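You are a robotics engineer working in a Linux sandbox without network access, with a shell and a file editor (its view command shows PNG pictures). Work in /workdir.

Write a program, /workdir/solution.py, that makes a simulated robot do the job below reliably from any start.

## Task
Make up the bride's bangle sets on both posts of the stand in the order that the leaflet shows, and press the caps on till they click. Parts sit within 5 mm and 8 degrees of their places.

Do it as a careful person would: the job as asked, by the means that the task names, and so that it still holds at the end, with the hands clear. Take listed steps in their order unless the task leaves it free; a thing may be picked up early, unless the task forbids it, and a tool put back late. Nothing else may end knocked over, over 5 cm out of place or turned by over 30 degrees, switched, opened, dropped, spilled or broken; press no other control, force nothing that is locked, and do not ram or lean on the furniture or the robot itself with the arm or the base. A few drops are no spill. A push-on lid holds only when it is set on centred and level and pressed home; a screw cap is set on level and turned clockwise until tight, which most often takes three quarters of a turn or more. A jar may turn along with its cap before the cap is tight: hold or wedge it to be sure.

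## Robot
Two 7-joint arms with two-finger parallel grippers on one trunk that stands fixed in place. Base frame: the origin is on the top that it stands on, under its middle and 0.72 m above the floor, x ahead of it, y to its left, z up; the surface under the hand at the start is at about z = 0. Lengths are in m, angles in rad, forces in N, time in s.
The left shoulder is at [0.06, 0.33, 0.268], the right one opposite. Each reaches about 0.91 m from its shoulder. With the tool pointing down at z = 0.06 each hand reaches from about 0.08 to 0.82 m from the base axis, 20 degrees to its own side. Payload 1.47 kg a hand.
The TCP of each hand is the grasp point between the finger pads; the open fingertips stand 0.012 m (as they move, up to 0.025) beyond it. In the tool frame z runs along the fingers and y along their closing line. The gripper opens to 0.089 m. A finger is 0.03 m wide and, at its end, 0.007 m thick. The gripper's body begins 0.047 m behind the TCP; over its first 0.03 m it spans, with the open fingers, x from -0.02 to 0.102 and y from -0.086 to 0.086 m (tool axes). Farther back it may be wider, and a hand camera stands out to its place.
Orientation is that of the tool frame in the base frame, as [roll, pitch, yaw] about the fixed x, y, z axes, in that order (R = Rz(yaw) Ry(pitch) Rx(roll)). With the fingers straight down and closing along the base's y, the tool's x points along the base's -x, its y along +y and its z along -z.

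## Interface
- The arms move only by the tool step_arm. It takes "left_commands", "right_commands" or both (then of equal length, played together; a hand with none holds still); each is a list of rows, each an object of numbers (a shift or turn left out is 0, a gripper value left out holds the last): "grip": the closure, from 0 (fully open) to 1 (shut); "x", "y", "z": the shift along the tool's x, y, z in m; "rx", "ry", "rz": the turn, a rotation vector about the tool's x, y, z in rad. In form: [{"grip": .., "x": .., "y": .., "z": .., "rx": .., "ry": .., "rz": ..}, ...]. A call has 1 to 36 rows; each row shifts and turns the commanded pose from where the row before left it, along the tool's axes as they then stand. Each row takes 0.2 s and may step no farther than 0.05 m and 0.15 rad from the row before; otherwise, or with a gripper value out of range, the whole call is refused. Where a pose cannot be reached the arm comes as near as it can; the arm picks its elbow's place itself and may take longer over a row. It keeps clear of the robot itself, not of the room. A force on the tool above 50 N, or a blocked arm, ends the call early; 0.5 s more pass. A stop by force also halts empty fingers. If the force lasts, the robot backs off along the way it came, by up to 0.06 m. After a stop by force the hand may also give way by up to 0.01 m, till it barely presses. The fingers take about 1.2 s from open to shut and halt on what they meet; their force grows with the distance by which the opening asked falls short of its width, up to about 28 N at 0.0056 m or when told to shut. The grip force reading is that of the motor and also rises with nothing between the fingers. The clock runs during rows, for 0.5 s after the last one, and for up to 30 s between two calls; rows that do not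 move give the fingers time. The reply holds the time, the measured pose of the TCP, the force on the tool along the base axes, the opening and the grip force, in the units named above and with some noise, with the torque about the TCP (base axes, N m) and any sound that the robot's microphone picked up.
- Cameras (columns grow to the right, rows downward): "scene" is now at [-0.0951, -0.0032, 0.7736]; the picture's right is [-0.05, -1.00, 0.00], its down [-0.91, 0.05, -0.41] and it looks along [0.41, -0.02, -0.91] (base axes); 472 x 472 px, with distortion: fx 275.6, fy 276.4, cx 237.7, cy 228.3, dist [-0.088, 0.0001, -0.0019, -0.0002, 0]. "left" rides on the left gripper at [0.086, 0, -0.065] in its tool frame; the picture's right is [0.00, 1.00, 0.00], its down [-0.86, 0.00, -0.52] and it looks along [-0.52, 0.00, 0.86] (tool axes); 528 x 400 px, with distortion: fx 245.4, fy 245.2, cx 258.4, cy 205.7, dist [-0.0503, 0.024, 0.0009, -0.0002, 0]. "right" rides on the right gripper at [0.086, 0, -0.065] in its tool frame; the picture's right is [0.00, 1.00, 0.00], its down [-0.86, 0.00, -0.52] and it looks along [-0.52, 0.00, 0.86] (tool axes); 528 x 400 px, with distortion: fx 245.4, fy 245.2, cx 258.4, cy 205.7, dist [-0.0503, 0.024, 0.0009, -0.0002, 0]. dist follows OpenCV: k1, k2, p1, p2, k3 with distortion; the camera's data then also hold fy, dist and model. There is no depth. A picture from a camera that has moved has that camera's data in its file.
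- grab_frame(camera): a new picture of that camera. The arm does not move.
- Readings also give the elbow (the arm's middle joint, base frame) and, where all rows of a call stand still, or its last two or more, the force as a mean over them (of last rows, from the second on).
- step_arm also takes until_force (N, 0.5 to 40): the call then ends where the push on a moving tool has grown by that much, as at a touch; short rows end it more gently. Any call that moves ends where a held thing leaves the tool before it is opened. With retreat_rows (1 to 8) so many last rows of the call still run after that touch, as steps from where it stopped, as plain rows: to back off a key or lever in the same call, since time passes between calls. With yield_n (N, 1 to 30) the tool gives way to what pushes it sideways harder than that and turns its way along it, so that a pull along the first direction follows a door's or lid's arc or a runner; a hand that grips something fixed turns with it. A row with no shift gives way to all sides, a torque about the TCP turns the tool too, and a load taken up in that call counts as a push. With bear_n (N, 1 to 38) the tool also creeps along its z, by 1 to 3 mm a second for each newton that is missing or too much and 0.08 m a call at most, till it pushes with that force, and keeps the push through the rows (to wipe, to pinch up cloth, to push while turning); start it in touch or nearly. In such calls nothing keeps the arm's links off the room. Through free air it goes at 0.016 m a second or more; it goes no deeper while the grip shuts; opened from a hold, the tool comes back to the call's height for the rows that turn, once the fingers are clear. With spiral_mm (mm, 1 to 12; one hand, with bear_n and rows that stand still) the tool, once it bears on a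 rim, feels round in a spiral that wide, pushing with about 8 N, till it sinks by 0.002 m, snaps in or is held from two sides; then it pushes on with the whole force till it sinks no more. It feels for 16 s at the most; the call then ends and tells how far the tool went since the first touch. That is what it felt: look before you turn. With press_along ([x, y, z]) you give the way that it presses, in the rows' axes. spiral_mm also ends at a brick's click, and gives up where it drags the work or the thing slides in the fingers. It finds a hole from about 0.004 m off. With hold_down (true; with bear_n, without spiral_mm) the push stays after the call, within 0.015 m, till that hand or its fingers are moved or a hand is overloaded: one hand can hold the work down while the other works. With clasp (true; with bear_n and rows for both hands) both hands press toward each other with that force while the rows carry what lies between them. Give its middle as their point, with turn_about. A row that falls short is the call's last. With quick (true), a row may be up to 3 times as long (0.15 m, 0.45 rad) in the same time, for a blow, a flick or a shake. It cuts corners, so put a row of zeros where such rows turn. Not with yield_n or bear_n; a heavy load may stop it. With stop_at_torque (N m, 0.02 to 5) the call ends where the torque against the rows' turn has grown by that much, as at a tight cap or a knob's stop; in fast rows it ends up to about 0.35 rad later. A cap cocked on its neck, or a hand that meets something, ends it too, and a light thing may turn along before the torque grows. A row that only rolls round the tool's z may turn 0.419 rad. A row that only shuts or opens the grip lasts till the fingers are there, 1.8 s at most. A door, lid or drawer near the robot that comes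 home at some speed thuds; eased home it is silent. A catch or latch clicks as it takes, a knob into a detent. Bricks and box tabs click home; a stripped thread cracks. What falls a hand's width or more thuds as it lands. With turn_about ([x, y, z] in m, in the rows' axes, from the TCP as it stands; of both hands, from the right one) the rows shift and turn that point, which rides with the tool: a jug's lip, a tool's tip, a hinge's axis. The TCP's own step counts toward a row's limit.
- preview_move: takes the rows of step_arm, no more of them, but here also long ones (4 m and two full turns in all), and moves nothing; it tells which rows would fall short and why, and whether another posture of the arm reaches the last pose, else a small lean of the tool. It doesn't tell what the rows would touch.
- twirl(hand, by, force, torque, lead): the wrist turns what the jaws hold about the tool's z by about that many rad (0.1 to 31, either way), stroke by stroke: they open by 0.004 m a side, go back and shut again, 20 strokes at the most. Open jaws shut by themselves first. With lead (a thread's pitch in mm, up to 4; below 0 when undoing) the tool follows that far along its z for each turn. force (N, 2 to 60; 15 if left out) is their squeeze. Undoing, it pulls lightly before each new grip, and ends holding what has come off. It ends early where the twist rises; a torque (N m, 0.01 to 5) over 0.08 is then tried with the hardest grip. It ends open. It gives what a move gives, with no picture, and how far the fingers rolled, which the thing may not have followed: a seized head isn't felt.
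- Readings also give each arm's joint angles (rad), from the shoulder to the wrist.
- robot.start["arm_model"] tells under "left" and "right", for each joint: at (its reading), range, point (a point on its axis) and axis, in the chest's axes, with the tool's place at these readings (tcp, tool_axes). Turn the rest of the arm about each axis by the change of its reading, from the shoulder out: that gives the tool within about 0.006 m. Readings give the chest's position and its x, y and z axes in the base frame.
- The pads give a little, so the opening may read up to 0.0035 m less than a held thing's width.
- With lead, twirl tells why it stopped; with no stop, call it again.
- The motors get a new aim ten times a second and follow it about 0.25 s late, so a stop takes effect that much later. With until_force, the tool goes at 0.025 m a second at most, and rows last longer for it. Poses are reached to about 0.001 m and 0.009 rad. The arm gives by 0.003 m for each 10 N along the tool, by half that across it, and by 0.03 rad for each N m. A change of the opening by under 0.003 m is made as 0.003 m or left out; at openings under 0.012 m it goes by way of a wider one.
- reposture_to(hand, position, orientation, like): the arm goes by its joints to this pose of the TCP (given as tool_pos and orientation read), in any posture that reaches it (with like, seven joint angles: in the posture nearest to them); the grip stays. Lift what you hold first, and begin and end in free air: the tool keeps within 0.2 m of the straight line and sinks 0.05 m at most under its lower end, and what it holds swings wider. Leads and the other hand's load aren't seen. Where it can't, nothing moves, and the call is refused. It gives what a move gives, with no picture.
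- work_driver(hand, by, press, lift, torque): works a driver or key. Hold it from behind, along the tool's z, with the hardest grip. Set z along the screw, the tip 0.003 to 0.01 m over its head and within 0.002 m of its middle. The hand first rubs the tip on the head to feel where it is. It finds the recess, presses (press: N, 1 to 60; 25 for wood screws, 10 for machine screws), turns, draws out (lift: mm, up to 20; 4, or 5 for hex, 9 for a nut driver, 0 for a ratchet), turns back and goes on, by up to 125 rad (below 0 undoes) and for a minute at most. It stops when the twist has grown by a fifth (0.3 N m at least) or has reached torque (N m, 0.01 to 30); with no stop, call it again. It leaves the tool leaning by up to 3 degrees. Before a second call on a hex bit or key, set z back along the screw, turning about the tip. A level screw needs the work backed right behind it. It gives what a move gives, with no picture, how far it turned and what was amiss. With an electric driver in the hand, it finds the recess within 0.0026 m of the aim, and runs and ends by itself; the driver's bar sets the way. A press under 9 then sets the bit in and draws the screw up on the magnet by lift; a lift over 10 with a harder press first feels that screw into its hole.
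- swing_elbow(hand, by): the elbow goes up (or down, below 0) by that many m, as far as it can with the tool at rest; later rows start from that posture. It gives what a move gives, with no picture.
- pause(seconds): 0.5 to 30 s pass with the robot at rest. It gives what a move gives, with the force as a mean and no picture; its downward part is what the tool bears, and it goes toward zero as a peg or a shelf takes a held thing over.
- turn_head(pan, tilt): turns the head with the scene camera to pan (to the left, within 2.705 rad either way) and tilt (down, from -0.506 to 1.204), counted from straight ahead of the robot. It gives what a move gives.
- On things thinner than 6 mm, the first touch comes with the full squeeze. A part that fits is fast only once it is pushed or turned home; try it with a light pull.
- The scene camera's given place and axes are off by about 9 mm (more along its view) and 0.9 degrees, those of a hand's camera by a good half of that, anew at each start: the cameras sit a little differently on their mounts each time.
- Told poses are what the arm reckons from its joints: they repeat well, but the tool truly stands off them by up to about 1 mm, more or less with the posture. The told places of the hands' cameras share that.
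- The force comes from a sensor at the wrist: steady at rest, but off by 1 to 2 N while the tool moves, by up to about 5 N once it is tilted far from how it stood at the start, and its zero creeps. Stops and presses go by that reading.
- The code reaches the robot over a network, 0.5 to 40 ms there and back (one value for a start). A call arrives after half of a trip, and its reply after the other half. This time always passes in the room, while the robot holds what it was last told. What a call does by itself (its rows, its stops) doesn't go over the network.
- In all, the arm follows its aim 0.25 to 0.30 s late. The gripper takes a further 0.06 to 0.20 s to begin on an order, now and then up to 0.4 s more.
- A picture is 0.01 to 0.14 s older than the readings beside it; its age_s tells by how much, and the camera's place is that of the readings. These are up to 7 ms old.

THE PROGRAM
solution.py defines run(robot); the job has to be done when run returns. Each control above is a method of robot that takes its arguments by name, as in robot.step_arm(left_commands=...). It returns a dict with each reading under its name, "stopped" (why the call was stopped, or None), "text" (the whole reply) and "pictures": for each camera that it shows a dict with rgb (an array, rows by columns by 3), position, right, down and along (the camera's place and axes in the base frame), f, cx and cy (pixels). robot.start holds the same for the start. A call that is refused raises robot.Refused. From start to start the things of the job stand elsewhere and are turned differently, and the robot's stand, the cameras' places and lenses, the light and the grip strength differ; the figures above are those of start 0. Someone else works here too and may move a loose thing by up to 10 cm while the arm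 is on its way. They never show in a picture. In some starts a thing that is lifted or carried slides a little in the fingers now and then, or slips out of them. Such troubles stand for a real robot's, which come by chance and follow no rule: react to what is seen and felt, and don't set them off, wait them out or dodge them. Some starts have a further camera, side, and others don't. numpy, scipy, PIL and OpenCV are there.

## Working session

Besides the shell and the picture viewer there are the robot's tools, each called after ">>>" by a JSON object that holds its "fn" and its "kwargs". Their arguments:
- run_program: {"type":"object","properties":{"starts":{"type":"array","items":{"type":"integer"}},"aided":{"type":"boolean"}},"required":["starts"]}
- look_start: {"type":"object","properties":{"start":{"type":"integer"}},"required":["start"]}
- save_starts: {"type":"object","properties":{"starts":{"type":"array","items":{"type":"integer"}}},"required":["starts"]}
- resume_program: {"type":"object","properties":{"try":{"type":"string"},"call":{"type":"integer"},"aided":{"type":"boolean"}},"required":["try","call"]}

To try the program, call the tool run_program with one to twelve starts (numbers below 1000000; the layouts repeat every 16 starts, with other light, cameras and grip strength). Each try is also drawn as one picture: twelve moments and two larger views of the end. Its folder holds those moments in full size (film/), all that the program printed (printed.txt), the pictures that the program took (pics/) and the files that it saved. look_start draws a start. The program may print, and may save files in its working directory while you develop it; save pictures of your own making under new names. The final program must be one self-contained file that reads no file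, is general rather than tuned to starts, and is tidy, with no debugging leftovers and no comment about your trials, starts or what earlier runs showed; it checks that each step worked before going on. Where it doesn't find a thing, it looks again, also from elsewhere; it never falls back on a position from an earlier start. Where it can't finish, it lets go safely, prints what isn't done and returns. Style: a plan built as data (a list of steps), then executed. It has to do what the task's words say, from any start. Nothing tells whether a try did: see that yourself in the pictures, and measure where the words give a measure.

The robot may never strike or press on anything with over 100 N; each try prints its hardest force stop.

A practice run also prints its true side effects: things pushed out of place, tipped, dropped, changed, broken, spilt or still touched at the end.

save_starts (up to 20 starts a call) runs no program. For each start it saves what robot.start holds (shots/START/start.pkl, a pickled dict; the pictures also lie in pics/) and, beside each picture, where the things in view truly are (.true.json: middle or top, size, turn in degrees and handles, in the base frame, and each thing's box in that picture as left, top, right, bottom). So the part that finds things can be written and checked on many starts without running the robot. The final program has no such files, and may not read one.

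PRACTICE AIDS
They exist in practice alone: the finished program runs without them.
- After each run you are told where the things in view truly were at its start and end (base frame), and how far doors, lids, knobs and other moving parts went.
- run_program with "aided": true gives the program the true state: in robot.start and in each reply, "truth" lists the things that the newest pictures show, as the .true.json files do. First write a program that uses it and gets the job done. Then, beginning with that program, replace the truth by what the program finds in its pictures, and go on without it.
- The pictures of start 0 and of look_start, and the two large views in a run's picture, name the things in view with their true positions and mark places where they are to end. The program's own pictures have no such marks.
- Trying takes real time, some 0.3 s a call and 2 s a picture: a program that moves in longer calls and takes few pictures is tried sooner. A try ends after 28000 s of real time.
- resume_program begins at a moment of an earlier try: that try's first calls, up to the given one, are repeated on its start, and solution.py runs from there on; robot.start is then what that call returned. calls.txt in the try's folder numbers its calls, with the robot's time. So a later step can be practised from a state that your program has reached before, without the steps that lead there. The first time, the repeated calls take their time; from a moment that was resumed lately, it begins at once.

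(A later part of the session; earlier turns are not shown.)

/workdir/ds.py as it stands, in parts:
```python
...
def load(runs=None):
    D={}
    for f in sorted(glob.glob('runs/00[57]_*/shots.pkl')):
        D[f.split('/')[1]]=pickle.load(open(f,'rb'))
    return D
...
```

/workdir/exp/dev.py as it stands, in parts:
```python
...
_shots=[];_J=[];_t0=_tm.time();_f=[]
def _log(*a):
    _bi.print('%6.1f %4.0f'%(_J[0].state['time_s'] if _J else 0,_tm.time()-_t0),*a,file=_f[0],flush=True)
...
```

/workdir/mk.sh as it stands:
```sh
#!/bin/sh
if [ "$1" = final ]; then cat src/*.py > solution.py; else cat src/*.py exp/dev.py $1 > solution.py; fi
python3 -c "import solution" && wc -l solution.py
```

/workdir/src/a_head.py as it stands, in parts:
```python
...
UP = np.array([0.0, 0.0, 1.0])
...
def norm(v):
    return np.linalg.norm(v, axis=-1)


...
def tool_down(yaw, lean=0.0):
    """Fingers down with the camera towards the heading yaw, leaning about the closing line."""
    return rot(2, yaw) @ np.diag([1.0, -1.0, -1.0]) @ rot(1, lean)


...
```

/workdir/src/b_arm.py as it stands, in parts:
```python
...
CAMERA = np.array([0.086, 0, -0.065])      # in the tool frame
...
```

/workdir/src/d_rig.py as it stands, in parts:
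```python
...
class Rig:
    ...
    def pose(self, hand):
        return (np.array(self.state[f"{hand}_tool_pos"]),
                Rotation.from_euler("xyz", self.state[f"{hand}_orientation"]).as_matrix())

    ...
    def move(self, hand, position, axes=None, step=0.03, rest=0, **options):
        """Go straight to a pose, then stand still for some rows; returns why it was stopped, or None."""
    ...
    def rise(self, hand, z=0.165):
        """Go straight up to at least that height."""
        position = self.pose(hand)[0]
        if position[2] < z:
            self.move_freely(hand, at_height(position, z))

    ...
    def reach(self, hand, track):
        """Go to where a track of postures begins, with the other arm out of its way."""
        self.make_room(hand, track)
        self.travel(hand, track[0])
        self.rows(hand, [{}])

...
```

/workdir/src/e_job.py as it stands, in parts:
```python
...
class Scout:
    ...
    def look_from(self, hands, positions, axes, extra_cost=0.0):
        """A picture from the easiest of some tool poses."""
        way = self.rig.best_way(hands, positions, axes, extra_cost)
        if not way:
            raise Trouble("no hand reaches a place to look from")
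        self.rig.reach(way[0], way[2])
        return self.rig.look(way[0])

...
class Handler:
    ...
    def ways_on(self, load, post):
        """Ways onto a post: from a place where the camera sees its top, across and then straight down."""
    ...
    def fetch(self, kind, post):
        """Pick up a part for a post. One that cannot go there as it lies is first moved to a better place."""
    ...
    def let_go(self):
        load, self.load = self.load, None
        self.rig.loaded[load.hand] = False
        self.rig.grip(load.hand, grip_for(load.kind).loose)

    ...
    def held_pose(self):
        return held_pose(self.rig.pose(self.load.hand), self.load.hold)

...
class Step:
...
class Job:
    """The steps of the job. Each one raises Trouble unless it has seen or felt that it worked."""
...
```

```bash
cd /workdir && cat > exp/drops.py <<'E'

def _asm(self):
    seed=int(abs(self.rig.mounts['right'][0])*1e7); rng=np.random.default_rng(seed); ks=list(rng.permutation(['gold','red','green','pearl','cap','red']))
    fs=rng.permutation([0,0.15,.4,.65,.85,1.0])
    return [Step('t',self.thread,('gold',0))]+[Step('drop',self.drop,(str(k),i%2,fs[i]),1) for i,k in enumerate(ks)]
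def _drop(self,kind,post,f):
  try:
    H,rig,b=self.handler,self.rig,self.bench; H.fetch(kind,post); load=H.load; h=load.hand
    rig.reach(h,H.ways_on(load,post)[0][2]); p=rig.pose(h)[0]; d=(b.posts[post]-H.held_pose()[0])*(1,1,0)
    rig.move(h,p+f*d); H.let_go(); rig.rise(h,.2); _log('DROP',kind,post,f,(1-f)*d)
    for a in (0.4,2.5,4.6):
        ax=tool_down(a+np.array([0,.3,-.3])); eyes=b.posts.mean(0)+.1*ax[:,:,0]+.3*UP
        self.scout.look_from([h],eyes-ax@CAMERA,ax,np.array([0,1,1]))
    _log('TRUTH',[(t['name'],(np.array(t['centre'])-b.posts.mean(0)).round(3).tolist(),t['tilt']) for t in _shots[-1]['truth'] if norm(np.array(t['centre'])-b.middle)<.16 and 'stand' not in t['name']])
  except Trouble as t: _log('T',t)
Job.assembly=_asm; Job.drop=_drop
E
./mk.sh exp/drops.py
```

```text
1535 solution.py
```

>>> {"fn": "run_program", "kwargs": {"starts": [8,12,13,9], "aided": true}}

```text
start 8: the program ran to its end; ended at 312 s after 224 calls; force stops 0; side effects: none; picture: runs/015_start8/film.png
truly, at the start (base frame, m): kara bangle middle [0.246, 0.222, 0.008], turned 40.0 degrees; kara bangle middle [0.205, -0.602, 0.008], turned -18.0 degrees; lac bangle middle [0.404, -0.155, 0.006], turned 63.0 degrees; lac bangle middle [0.169, 0.075, 0.006], turned -91.0 degrees; lac bangle middle [0.259, -0.332, 0.006], turned 125.0 degrees; lac bangle middle [0.37, 0.345, 0.006], turned -35.0 degrees; pearl bangle middle [0.443, -0.525, 0.006], turned -67.0 degrees; pearl bangle middle [0.381, 0.02, 0.006], turned -178.0 degrees; lac bangle middle [0.259, -0.47, 0.006], turned -100.0 degrees; lac bangle middle [0.268, 0.322, 0.006], turned 162.0 degrees; kara bangle middle [0.095, -0.078, 0.008], turned -14.0 degrees; kara bangle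 middle [0.473, -0.425, 0.008], turned 135.0 degrees; post cap middle [0.367, 0.117, 0.013], turned -162.0 degrees; post cap middle [0.397, -0.255, 0.013], turned 41.0 degrees; leaflet middle [0.609, -0.114, 0.133], turned -96.0 degrees; bridal bangle stand middle [0.275, -0.115, 0.057], turned -90.0 degrees
truly, at the end (base frame, m): kara bangle middle [0.163, -0.08, 0.008], turned -99.0 degrees; kara bangle middle [0.205, -0.602, 0.008], turned -18.0 degrees; lac bangle middle [0.102, -0.06, 0.006], turned 74.0 degrees; lac bangle middle [0.276, -0.057, 0.026], turned -116.0 degrees; lac bangle middle [0.253, -0.115, 0.026], turned 172.0 degrees; lac bangle middle [0.37, 0.345, 0.006], turned -35.0 degrees; pearl bangle middle [0.443, -0.525, 0.006], turned -67.0 degrees; pearl bangle middle [0.167, -0.227, 0.006], turned 73.0 degrees; lac bangle middle [0.259, -0.47, 0.006], turned -100.0 degrees; lac bangle middle [0.268, 0.322, 0.006], turned 162.0 degrees; kara bangle middle [0.275, -0.173, 0.028], turned -15.0 degrees; kara bangle middle [0.473, -0.425, 0.008], turned 135.0 degrees; post cap middle [0.367, 0.117, 0.013], turned -162.0 degrees; post cap middle [0.297, -0.363, 0.013], turned 170.0 degrees; bridal bangle stand middle [0.275, -0.115, 0.057], turned -90.0 degrees; candle middle [0.445, 0.445, 0.039], turned 180.0 degrees
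The leaflet shows, from the bottom up: gold, red, green, pearl, red, gold
Both bangle sets are made up.

start 12: the program ran to its end; ended at 275 s after 213 calls; force stops 0; side effects: none; picture: runs/015_start12/film.png
truly, at the start (base frame, m): kara bangle middle [0.018, 0.196, 0.008], turned 144.0 degrees; kara bangle middle [0.252, -0.282, 0.008], turned -158.0 degrees; lac bangle middle [0.385, -0.274, 0.006], turned -156.0 degrees; lac bangle middle [0.401, -0.127, 0.006], turned 146.0 degrees; lac bangle middle [0.427, -0.395, 0.006], turned 174.0 degrees; lac bangle middle [0.367, 0.24, 0.006], turned 142.0 degrees; pearl bangle middle [0.11, 0.003, 0.006], turned 31.0 degrees; lac bangle middle [0.161, 0.093, 0.006], turned 89.0 degrees; kara bangle middle [0.254, 0.162, 0.008], turned -91.0 degrees; kara bangle middle [0.223, -0.393, 0.008], turned -108.0 degrees; post cap middle [0.395, 0.144, 0.013], turned 12.0 degrees; post cap middle [0.405, -0.532, 0.013], turned 3.0 degrees; bridal bangle stand middle [0.275, -0.115, 0.057], turned -90.0 degrees; leaflet middle [0.6, -0.122, 0.133], turned -90.0 degrees; candle middle [0.385, 0.445, 0.039], turned 180.0 degrees; candle middle [0.445, 0.445, 0.039], turned 180.0 degrees
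truly, at the end (base frame, m): kara bangle middle [0.018, 0.196, 0.008], turned 144.0 degrees; kara bangle middle [0.274, -0.173, 0.028], turned -130.0 degrees; lac bangle middle [0.385, -0.274, 0.006], turned -156.0 degrees; lac bangle middle [0.276, -0.173, 0.042], turned 145.0 degrees; lac bangle middle [0.427, -0.395, 0.006], turned 174.0 degrees; lac bangle middle [0.158, -0.117, 0.02], turned 30.0 degrees; pearl bangle middle [0.18, -0.173, 0.006], turned 147.0 degrees; lac bangle middle [0.156, -0.108, 0.006], turned 157.0 degrees; kara bangle middle [0.264, -0.067, 0.094], turned -55.0 degrees; kara bangle middle [0.223, -0.393, 0.008], turned -108.0 degrees; post cap middle [0.194, -0.16, 0.025], turned -14.0 degrees; post cap middle [0.405, -0.532, 0.013], turned 3.0 degrees; bridal bangle stand middle [0.275, -0.115, 0.057], turned -90.0 degrees; leaflet middle [0.6, -0.122, 0.133], turned -90.0 degrees; candle middle [0.385, 0.445, 0.039], turned 180.0 degrees; candle ferrule middle [0.29, 0.44, 0.017], turned 180.0 degrees
The leaflet shows, from the bottom up: gold, red, green, pearl, red, gold
Both bangle sets are made up.

start 13: the program ran to its end; ended at 266 s after 198 calls; force stops 0; side effects: none; picture: runs/015_start13/film.png
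truly, at the start (base frame, m): kara bangle middle [0.12, -0.07, 0.008], turned -62.0 degrees; kara bangle middle [0.242, -0.262, 0.008], turned 124.0 degrees; lac bangle middle [0.444, -0.163, 0.006], turned -20.0 degrees; lac bangle middle [0.438, 0.256, 0.006], turned -107.0 degrees; lac bangle middle [0.456, -0.271, 0.006], turned -41.0 degrees; lac bangle middle [0.25, 0.155, 0.006], turned 53.0 degrees; pearl bangle middle [0.25, -0.419, 0.006], turned 6.0 degrees; pearl bangle middle [0.137, 0.154, 0.006], turned -161.0 degrees; lac bangle middle [0.317, 0.294, 0.006], turned -75.0 degrees; kara bangle middle [0.202, 0.325, 0.008], turned 145.0 degrees; kara bangle middle [0.404, -0.04, 0.008], turned -150.0 degrees; post cap middle [0.121, 0.035, 0.013], turned -127.0 degrees; post cap middle [0.535, -0.379, 0.013], turned 17.0 degrees; leaflet middle [0.626, 0.021, 0.133], turned -89.0 degrees; bridal bangle stand middle [0.275, -0.015, 0.057], turned -90.0 degrees; candle middle [0.385, 0.545, 0.039], turned -180.0 degrees
truly, at the end (base frame, m): kara bangle middle [0.119, -0.07, 0.008], turned -62.0 degrees; kara bangle middle [0.242, -0.262, 0.008], turned 124.0 degrees; lac bangle middle [0.264, -0.081, 0.093], turned -33.0 degrees; lac bangle middle [0.248, -0.018, 0.026], turned -117.0 degrees; lac bangle middle [0.456, -0.271, 0.006], turned -41.0 degrees; lac bangle middle [0.275, 0.044, 0.026], turned 22.0 degrees; pearl bangle middle [0.25, -0.419, 0.006], turned 6.0 degrees; pearl bangle middle [0.167, -0.014, 0.006], turned -53.0 degrees; lac bangle middle [0.317, 0.294, 0.006], turned -75.0 degrees; kara bangle middle [0.202, 0.325, 0.008], turned 145.0 degrees; kara bangle middle [0.274, -0.073, 0.028], turned -136.0 degrees; post cap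 middle [0.179, -0.082, 0.013], turned -115.0 degrees; post cap middle [0.535, -0.379, 0.013], turned 17.0 degrees; bridal bangle stand middle [0.275, -0.015, 0.057], turned -90.0 degrees; leaflet middle [0.626, 0.021, 0.133], turned -89.0 degrees; candle ferrule middle [0.215, 0.615, 0.017], turned -180.0 degrees
The leaflet shows, from the bottom up: gold, red, green, pearl, red, gold
Both bangle sets are made up.

start 9: the program ran to its end; ended at 250 s after 196 calls; force stops 0; side effects: none; picture: runs/015_start9/film.png
truly, at the start (base frame, m): kara bangle middle [0.229, -0.317, 0.008], turned -50.0 degrees; kara bangle middle [0.171, -0.577, 0.008], turned 97.0 degrees; lac bangle middle [0.109, -0.846, 0.006], turned 32.0 degrees; lac bangle middle [0.34, -0.113, 0.006], turned 24.0 degrees; lac bangle middle [0.251, -0.677, 0.006], turned 168.0 degrees; lac bangle middle [0.106, -0.225, 0.006], turned 48.0 degrees; pearl bangle middle [0.06, -0.629, 0.006], turned 133.0 degrees; pearl bangle middle [0.355, -0.212, 0.006], turned 159.0 degrees; lac bangle middle [0.264, -0.956, 0.006], turned 166.0 degrees; lac bangle middle [0.141, -0.069, 0.006], turned 96.0 degrees; kara bangle middle [0.385, -0.402, 0.008], turned -80.0 degrees; kara bangle middle [0.41, -0.644, 0.008], turned -56.0 degrees; post cap middle [0.156, -0.457, 0.013], turned -42.0 degrees; post cap middle [0.342, -0.773, 0.013], turned 101.0 degrees; candle middle [0.385, 0.045, 0.039], turned -180.0 degrees; candle middle [0.445, 0.045, 0.039], turned -180.0 degrees
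truly, at the end (base frame, m): kara bangle middle [0.229, -0.316, 0.008], turned -49.0 degrees; kara bangle middle [0.274, -0.572, 0.028], turned 173.0 degrees; lac bangle middle [0.265, -0.449, 0.093], turned -55.0 degrees; lac bangle middle [0.275, -0.573, 0.042], turned -166.0 degrees; lac bangle middle [0.106, -0.225, 0.006], turned 48.0 degrees; pearl bangle middle [0.207, -0.484, 0.018], turned -121.0 degrees; pearl bangle middle [0.355, -0.212, 0.006], turned 159.0 degrees; lac bangle middle [0.247, -0.362, 0.015], turned -64.0 degrees; kara bangle middle [0.218, -0.421, 0.021], turned -109.0 degrees; kara bangle middle [0.41, -0.644, 0.008], turned -56.0 degrees; post cap middle [-0.012, -0.552, 0.013], turned 114.0 degrees; post cap middle [0.342, -0.773, 0.013], turned 101.0 degrees; bridal bangle stand middle [0.275, -0.515, 0.057], turned -90.0 degrees; leaflet middle [0.614, -0.578, 0.133], turned -93.0 degrees; henna night plate middle [0.305, 0.325, 0.011], turned -90.0 degrees; candle middle [0.385, 0.105, 0.039], turned -180.0 degrees
The leaflet shows, from the bottom up: gold, red, green, pearl, red, gold
Both bangle sets are made up.
```

```bash
cd /workdir && cat mk.sh && wc -l src/*.py && cat src/a_head.py src/b_arm.py
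```

```text
#!/bin/sh
if [ "$1" = final ]; then cat src/*.py > solution.py; else cat src/*.py exp/dev.py $1 > solution.py; fi
python3 -c "import solution" && wc -l solution.py
  104 src/a_head.py
  251 src/b_arm.py
  322 src/c_see.py
  265 src/d_rig.py
  531 src/e_job.py
 1473 total
"""Make up the bridal bangle sets on both posts of the stand and press the caps on.

The hand cameras find the stand, read the order of the bangles off the leaflet and find the loose
parts. From that order a plan is built as a list of steps; each step is carried out and checked.
Lengths are in metres, angles in radians and forces in newtons, in the robot's base frame.
"""
from collections import Counter
from dataclasses import dataclass
from itertools import product
from typing import Callable

import cv2
import numpy as np
from scipy import ndimage
from scipy.optimize import least_squares
from scipy.sparse.csgraph import dijkstra
from scipy.spatial.transform import Rotation

HANDS = ("left", "right")
UP = np.array([0.0, 0.0, 1.0])

# The kit.
HEIGHT = {"gold": 0.016, "red": 0.012, "green": 0.012, "pearl": 0.012, "cap": 0.026}
BANGLE_OUTER, BANGLE_RIM, BANGLE_INNER = 0.031, 0.0303, 0.0272
CAP_RADIUS, CAP_RIM, KNOB_RADIUS, KNOB_CROWN = 0.030, 0.004, 0.0112, 0.008
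PLATE_HALF, PLATE_TOP = (0.05, 0.11), 0.020
POST_SPACING, POST_RADIUS, POST_SHOULDER, CROWN_RADIUS, POST_TOP = 0.116, 0.026, 0.097, 0.0215, 0.103
PIN_RADIUS, PIN_TOP = 0.0051, 0.114
LEAFLET_WIDTH, LEAFLET_HEIGHT, LEAFLET_LEAN = 0.425, 0.265, 0.52


class Trouble(Exception):
    """A move or a check did not come out as it should."""


# ---------------------------------------------------------------- geometry

def norm(v):
    return np.linalg.norm(v, axis=-1)


def unit(v):
    return v / norm(v)[..., None]


def wrap(angle):
    return (angle + np.pi) % (2 * np.pi) - np.pi


def at_height(point, z):
    return np.array([point[0], point[1], z])


def apply(R, v):
    return (R @ np.asarray(v)[..., None])[..., 0]


def rot(axis, angle):
    """Rotation matrices about a base axis (0, 1 or 2), one for each angle."""
    angle = np.asarray(angle, float)
    i, j = (axis + 1) % 3, (axis + 2) % 3
    R = np.zeros(angle.shape + (3, 3))
    R[..., axis, axis] = 1
    R[..., i, i] = R[..., j, j] = np.cos(angle)
    R[..., j, i] = np.sin(angle)
    R[..., i, j] = -R[..., j, i]
    return R


def spin(rotvec):
    return Rotation.from_rotvec(rotvec).as_matrix()


def tool_down(yaw, lean=0.0):
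    """Fingers down with the camera towards the heading yaw, leaning about the closing line."""
    return rot(2, yaw) @ np.diag([1.0, -1.0, -1.0]) @ rot(1, lean)


def box_gap(points, centre, half, yaw=0.0):
    d = np.abs((points - centre) @ rot(2, yaw)) - half
    return norm(np.maximum(d, 0)) + np.minimum(d.max(-1), 0)


def column_gap(points, centre, radius, top):
    side, above = norm(points[..., :2] - centre[:2]) - radius, points[..., 2] - top
    return np.hypot(np.maximum(side, 0), np.maximum(above, 0)) + np.minimum(np.maximum(side, above), 0)


def balls_gap(centres_a, radii_a, centres_b, radii_b):
    """The least gap between two sets of balls, for a batch of such sets."""
    square = ((centres_a ** 2).sum(-1)[..., :, None] + (centres_b ** 2).sum(-1)[..., None, :]
              - 2 * centres_a @ np.swapaxes(centres_b, -1, -2))
    return (np.sqrt(np.maximum(square, 0)) - radii_a[:, None] - radii_b).min((-1, -2))


def ball_chain(*corners):
    """Balls (x, y, z, radius) strung closely along a line through the given ones."""
    balls = [np.array(corners[0], float)]
    for a, b in zip(np.array(corners), np.array(corners[1:])):
        count = int(np.ceil(norm(b[:3] - a[:3]) / min(a[3], b[3])))
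        balls.extend(np.linspace(a, b, count + 1)[1:])
    return np.array(balls)


# ---------------------------------------------------------------- the robot's shape and reach

JOINT_AXES = (2, 1, 2, 1, 2, 1, 2)
# Links 1 to 6 of the right arm as balls, each in its joint's frame; the left arm is their mirror image.
LINK_BALLS = (
    ball_chain((0, 0, -.09, .048), (0, -.012, 0, .05), (0, .07, 0, .05)),
    ball_chain((0, .085, 0, .042), (0, .08, .115, .044), (0, 0, .11, .046), (0, 0, .19, .045)),
    ball_chain((0, .01, .21, .043), (.0525, .025, .293, .045), (.0525, -.03, .293, .045)),
    ball_chain((0, -.07, 0, .043), (-.0775, -.07, .1, .043), (-.0775, 0, .1, .045), (-.0775, 0, .18, .042)),
    ball_chain((0, 0, -.13, .04), (0, -.048, -.06, .036), (0, -.05, 0, .04)),
    ball_chain((0, .005, 0, .043), (-.076, 0, 0, .043), (-.076, 0, .08, .041)),
)
MAST_BALLS = np.vstack([ball_chain((0, 0, .12, .027), (-.148, 0, .66, .027), (-.148, 0, .74, .03)),
                        [(-.125, 0, .8, .085)]])
CAMERA = np.array([0.086, 0, -0.065])      # in the tool frame
SAFE_GAP, EASY_GAP = 0.004, 0.035


def tip_reach(opening):
    """How far the fingertips stand beyond the TCP."""
    return np.interp(opening, (.022, .040, .062, .076, .089), (.0256, .0242, .0211, .0172, .0126))


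def tool_balls(opening, loaded):
    """The gripper with its camera, and with a part in it if loaded, in the tool frame."""
    tip, y = tip_reach(opening), opening / 2
    half = [(x, y + .004, tip - back, .009) for x in (-.008, .008) for back in (.008, .024)]
    half += [(0, y + .01, tip - .045, .018), (0, .035 + .7 * y, -.06, .022),
             (0, .03, -.085, .028), (0, .018, -.12, .039)]
    if loaded:
        half += [(x, .014, .021, .019) for x in (-.014, .014)]
    middle = [(0, 0, -.08, .026), (.086, 0, -.068, .023), (.068, 0, -.095, .016), (.048, 0, -.12, .016)]
    return np.vstack([half, np.array(half) * (1, -1, 1, 1), middle])


class Arm:
    """Kinematics and shape of one arm. Postures come in batches, one row of joint angles each."""

    def __init__(self, start, hand):
        model = start["arm_model"][hand]
        points = np.vstack([model["point"], model["tcp"]])
        self.low, self.high = np.array(model["range"]).T
        self.shoulder = points[0] + start["chest position"]
        self.sign, self.offsets, R = np.ones(7), np.zeros((7, 3)), np.eye(3)
        for i, axis in enumerate(JOINT_AXES):
            self.sign[i] = np.sign(R[:, axis] @ model["axis"][i])
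            R = R @ rot(axis, self.sign[i] * model["at"][i])
            self.offsets[i] = R.T @ (points[i + 1] - points[i])
        self.offsets[2] += self.offsets[1]
        self.offsets[1] = 0
        self.flange = Rotation.from_matrix(R.T @ np.transpose(model["tool_axes"])).as_matrix()
        self.links = [balls * (1, self.sign[0], 1, 1) for balls in LINK_BALLS]

    def frames(self, Q):
        """(position, axes) of the seven joints and of the tool."""
        p, R, frames = np.tile(self.shoulder, (len(Q), 1)), np.eye(3), []
        for i, axis in enumerate(JOINT_AXES):
            R = R @ rot(axis, self.sign[i] * Q[:, i])
            frames.append((p, R))
            p = p + R @ self.offsets[i]
        return frames + [(p, R @ self.flange)]

    def tool(self, Q):
        return self.frames(Q)[-1]

    def slack(self, Q):
        """How far the joint nearest to its end is from it."""
        return np.minimum(Q - self.low, self.high - Q).min(-1)

    def plain(self, Q):
        """Whether postures are within range, with the elbow bent and up and the wrist bent down."""
        return ((self.slack(Q) > 0.05) & (Q[:, 1] > -1.25) & (Q[:, 3] > 0.7) & (Q[:, 5] > 0.03)
                & (np.abs(Q[:, [1, 2, 4]]) < (1.5, 1.8, 2.2)).all(1))

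    def postures(self, positions, axes, step=0.1):
        """Plain postures that reach the poses, and each one's pose index."""
        rolls = np.arange(self.low[6] + 0.25, self.high[6] - 0.25, step)
        index, q7 = np.repeat(np.arange(len(axes)), len(rolls)), np.tile(rolls, len(axes))
        R7 = axes[index] @ self.flange.T
        R6 = R7 @ rot(2, -q7)
        wrist = positions[index] - R7 @ self.offsets[6] - R6 @ self.offsets[5] - self.shoulder
        upper, fore = self.offsets[2:4]
        with np.errstate(invalid="ignore"):
            q4 = np.arccos((norm(wrist) ** 2 - upper @ upper - fore @ fore) / (2 * norm(upper) * norm(fore)))
            q4 += np.arctan2(upper[0], upper[2]) - np.arctan2(fore[0], fore[2])
            in_link4, in_link6 = rot(1, -q4) @ upper + fore, apply(R6.swapaxes(1, 2), wrist)
            spread = np.arccos(in_link4[:, 2] / np.hypot(in_link6[:, 0], in_link6[:, 2]))
        found = []
        for bend in (1, -1):
            q6 = wrap(bend * spread - np.arctan2(in_link6[:, 0], in_link6[:, 2]))
            in_link5 = apply(rot(1, q6), in_link6)
            q5 = wrap(np.arctan2(in_link4[:, 1], in_link4[:, 0]) - np.arctan2(in_link5[:, 1], in_link5[:, 0]))
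            R3 = R6 @ rot(1, -q6) @ rot(2, -q5) @ rot(1, -q4)
            for flip in (1, -1):
                q1 = np.arctan2(flip * R3[:, 1, 2], flip * R3[:, 0, 2])
                q2 = flip * np.arccos(np.clip(R3[:, 2, 2], -1, 1))
                q3 = np.arctan2(flip * R3[:, 2, 1], -flip * R3[:, 2, 0])
                found.append(np.stack([q1, q2, q3, q4, q5, q6, q7], 1) * self.sign)
        Q, index = np.vstack(found), np.tile(index, len(found))
        good = self.plain(Q)
        return Q[good], index[good]

    def follow(self, Q, shift):
        """Where the joints go when rows shift the tool a little: they move as little as they can."""
        start, axes = self.tool(Q)
        for _ in range(3):
            *joints, (p, R) = self.frames(Q)
            spins = np.stack([s * frame[1][:, :, a] for s, a, frame in zip(self.sign, JOINT_AXES, joints)], 1)
            levers = p[:, None] - np.stack([frame[0] for frame in joints], 1)
            Jt = np.concatenate([np.cross(spins, levers), spins], 2)
            error = np.hstack([start + shift - p, np.cross(R, axes, axis=1).sum(2) / 2])
            Q = Q + (Jt @ np.linalg.solve(Jt.swapaxes(1, 2) @ Jt + 1e-5 * np.eye(6), error[..., None]))[..., 0]
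        return Q

    def balls(self, Q, gripper):
        """Centres, radii and link numbers of the balls that cover the arm; the gripper is link 7."""
        frames = self.frames(Q)
        parts = self.links + [gripper]
        centres = [p[:, None] + balls[:, :3] @ R.swapaxes(1, 2)
                   for (p, R), balls in zip(frames[:6] + frames[7:], parts)]
        link = np.repeat(np.arange(1, 8), [len(balls) for balls in parts])
        return np.concatenate(centres, 1), np.vstack(parts)[:, 3], link


class Space:
    """What one arm has to keep clear of, and the search for postures and routes that do."""

    def __init__(self, arm, posture, feet, gripper, room_gap, other_arm, shunned):
        self.arm, self.posture, self.feet, self.gripper = arm, posture, feet, gripper
        self.room_gap, self.other_arm, self.shunned = room_gap, other_arm, shunned

    def gap(self, Q):
        """The least gap of each posture to the robot itself and to the room."""
        if len(Q) > 500:
            return np.concatenate([self.gap(Q[i:i + 500]) for i in range(0, len(Q), 500)])
        centres, radii, link = self.arm.balls(Q, self.gripper)
        gaps = [balls_gap(centres[:, a], radii[a], centres[:, b], radii[b])
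                for a, b in ((link >= 5, link <= 2), (link == 7, (link >= 3) & (link <= 5)))]
        gaps[1] = gaps[1] + 0.01
        outer, moving, bulky = link >= 4, link >= 2, radii > 0.02
        gaps.append((centres[:, bulky, 2] - radii[bulky]).min(1))
        gaps.append((fixture_gap(centres[:, outer], self.feet) - radii[outer]).min(1))
        gaps.append((self.room_gap(centres[:, moving]) - radii[moving]).min(1))
        gaps.append(balls_gap(centres, radii, MAST_BALLS[:, :3], MAST_BALLS[:, 3]))
        gaps.append(balls_gap(centres, radii, *self.other_arm) - 0.03)
        return np.min(gaps, 0)

    def strain(self, Q, gap):
        """How awkward the postures are; infinite where they are not safe."""
        slack = self.arm.slack(Q)
        cost = (5 * np.maximum(1 - gap / EASY_GAP, 0) ** 2 + 2 * np.maximum(1 - slack / 0.3, 0) ** 2
                + 0.2 * Q[:, 2] ** 2 + 0.2 * Q[:, 4] ** 2 + 0.05 * Q[:, 6] ** 2
                + 3 * np.maximum(1.1 - Q[:, 3], 0) + 6 * np.maximum(-1 - Q[:, 1], 0))
        for posture in self.shunned:
            cost += 5 * (np.abs(Q - posture).max(1) < 0.3)
        return np.where((gap > SAFE_GAP) & self.arm.plain(Q), cost, np.inf)

    def approaches(self, positions, axes, extra_cost, ways_out=()):
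        """Ways to reach one of the tool poses, best first, as (cost, pose index, postures).

        ways_out are the straight shifts that lead from each pose back to where its approach begins;
        the postures run from that beginning to the pose.
        """
        Q, index = self.arm.postures(positions, axes)
        if not len(Q):
            return []
        cost, track = self.strain(Q, self.gap(Q)), Q[:, None]
        order = np.lexsort((cost, index))
        rank = np.arange(len(Q)) - np.searchsorted(index[order], index[order])
        keep = order[(rank < 12) & np.isfinite(cost[order])]
        for shifts in ways_out:
            count = int(np.ceil(norm(shifts).max() / 0.03))
            for _ in range(count):
                if not len(keep):
                    return []
                track, index, cost = track[keep], index[keep], cost[keep]
                Q = self.arm.follow(track[:, 0], shifts[index] / count)
                smooth = np.abs(Q - track[:, 0]).max(1) < 0.35
                track = np.concatenate([Q[:, None], track], 1)
                cost = np.maximum(cost, self.strain(Q, self.gap(Q)))
                keep = np.flatnonzero(smooth & np.isfinite(cost))
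        cost = cost + extra_cost[index] + 0.1 * np.abs(track[:, 0] - self.posture).max(1)
        keep = keep[np.argsort(cost[keep])]
        firsts = np.sort(np.unique(index[keep], return_index=True)[1])
        return [(cost[k], index[k], track[k]) for k in keep[firsts]]

    def route(self, start, goal):
        """Postures to go through to the goal, with the tool kept high and pointing down; None if none."""
        ends = np.array([start, goal])
        end_gaps, (end_positions, end_axes) = self.gap(ends), self.arm.tool(ends)
        lowest = min(0.16, end_positions[:, 2].min() - 0.005)
        flattest = max(-0.9, end_axes[:, 2, 2].max() + 0.05)

        def free(a, b):
            Q = np.linspace(a, b, 3 + int(np.abs(b - a).max() / 0.05))
            p, R = self.arm.tool(Q)
            from_ends = np.abs(Q[:, None] - ends).max(2)
            wanted = np.minimum((end_gaps - 0.003 + 0.01 * from_ends).min(1), 0.015)
            return (p[:, 2].min() > lowest and R[:, 2, 2].max() < flattest
                    and norm(p - np.linspace(p[0], p[-1], len(p))).max() < 0.14
                    and p[:, 2].min() > min(p[0, 2], p[-1, 2]) - 0.035 and (self.gap(Q) > wanted).all())

        if end_gaps[1] < 0:
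            return None
        if free(start, goal):
            return [goal]
        nodes = np.vstack([ends, self.waypoints(ends)])
        apart = norm((nodes[:, None] - nodes) * (1, 1, 1, 1, 0.7, 0.7, 0.4))
        length = np.where(apart < 2.5, apart + 0.2 * apart ** 2 + 0.4, 0)
        checked = set()
        for _ in range(400):
            before = dijkstra(length, indices=0, return_predecessors=True)[1]
            if before[1] < 0:
                break
            path = [1]
            while path[0]:
                path.insert(0, before[path[0]])
            for a, b in zip(path, path[1:]):
                if (a, b) not in checked and not free(nodes[a], nodes[b]):
                    length[a, b] = length[b, a] = 0
                checked.add((a, b))
            if length[path[:-1], path[1:]].all():
                return list(nodes[path[1:]])
        return None

    def waypoints(self, ends):
        """Clear postures for a route to pass through: near its ends, between them and all around."""
        rng = np.random.default_rng(len(self.shunned))
        near = np.repeat(ends, 50, 0)
        shifts = rng.uniform((-.03, -.03, 0), (.03, .03, .05), (len(near), 3))
        for _ in range(4):
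            near = self.arm.follow(near, shifts)
        between = np.linspace(*ends, 80) + rng.normal(0, 0.15, (80, 7))
        around = rng.uniform((-2.6, -1.1, -.3, 1.3, 0, 0, -2), (2.6, 0.5, .3, 2.8, 0, 0, 2), (250, 7))
        around[:, 5] = np.pi - around[:, 1] - around[:, 3]
        Q = np.vstack([near, between, around])
        gap = self.gap(Q)
        return Q[(gap > 0.015) & (self.strain(Q, gap) < 5) & (self.arm.tool(Q)[0][:, 2] > 0.17)]


def fixture_gap(points, feet):
    """Distance to the fixed parts of the robot: the foot of the mast and the feet of the arms."""
    gaps = [column_gap(points, np.zeros(3), 0.049, 0.06),
            box_gap(points, np.array([-0.012, 0, 0.095]), (0.082, 0.027, 0.027)),
            box_gap(points, np.array([-0.04, -0.01, 0.07]), (0.075, 0.045, 0.03))]
    for foot in feet:
        gaps += [column_gap(points, foot, 0.048, 0.2), column_gap(points, foot, 0.065, 0.012),
                 box_gap(points, at_height(foot, 0.03) - (0.07, 0, 0), (0.035, 0.025, 0.03))]
    return np.min(gaps, 0)
```

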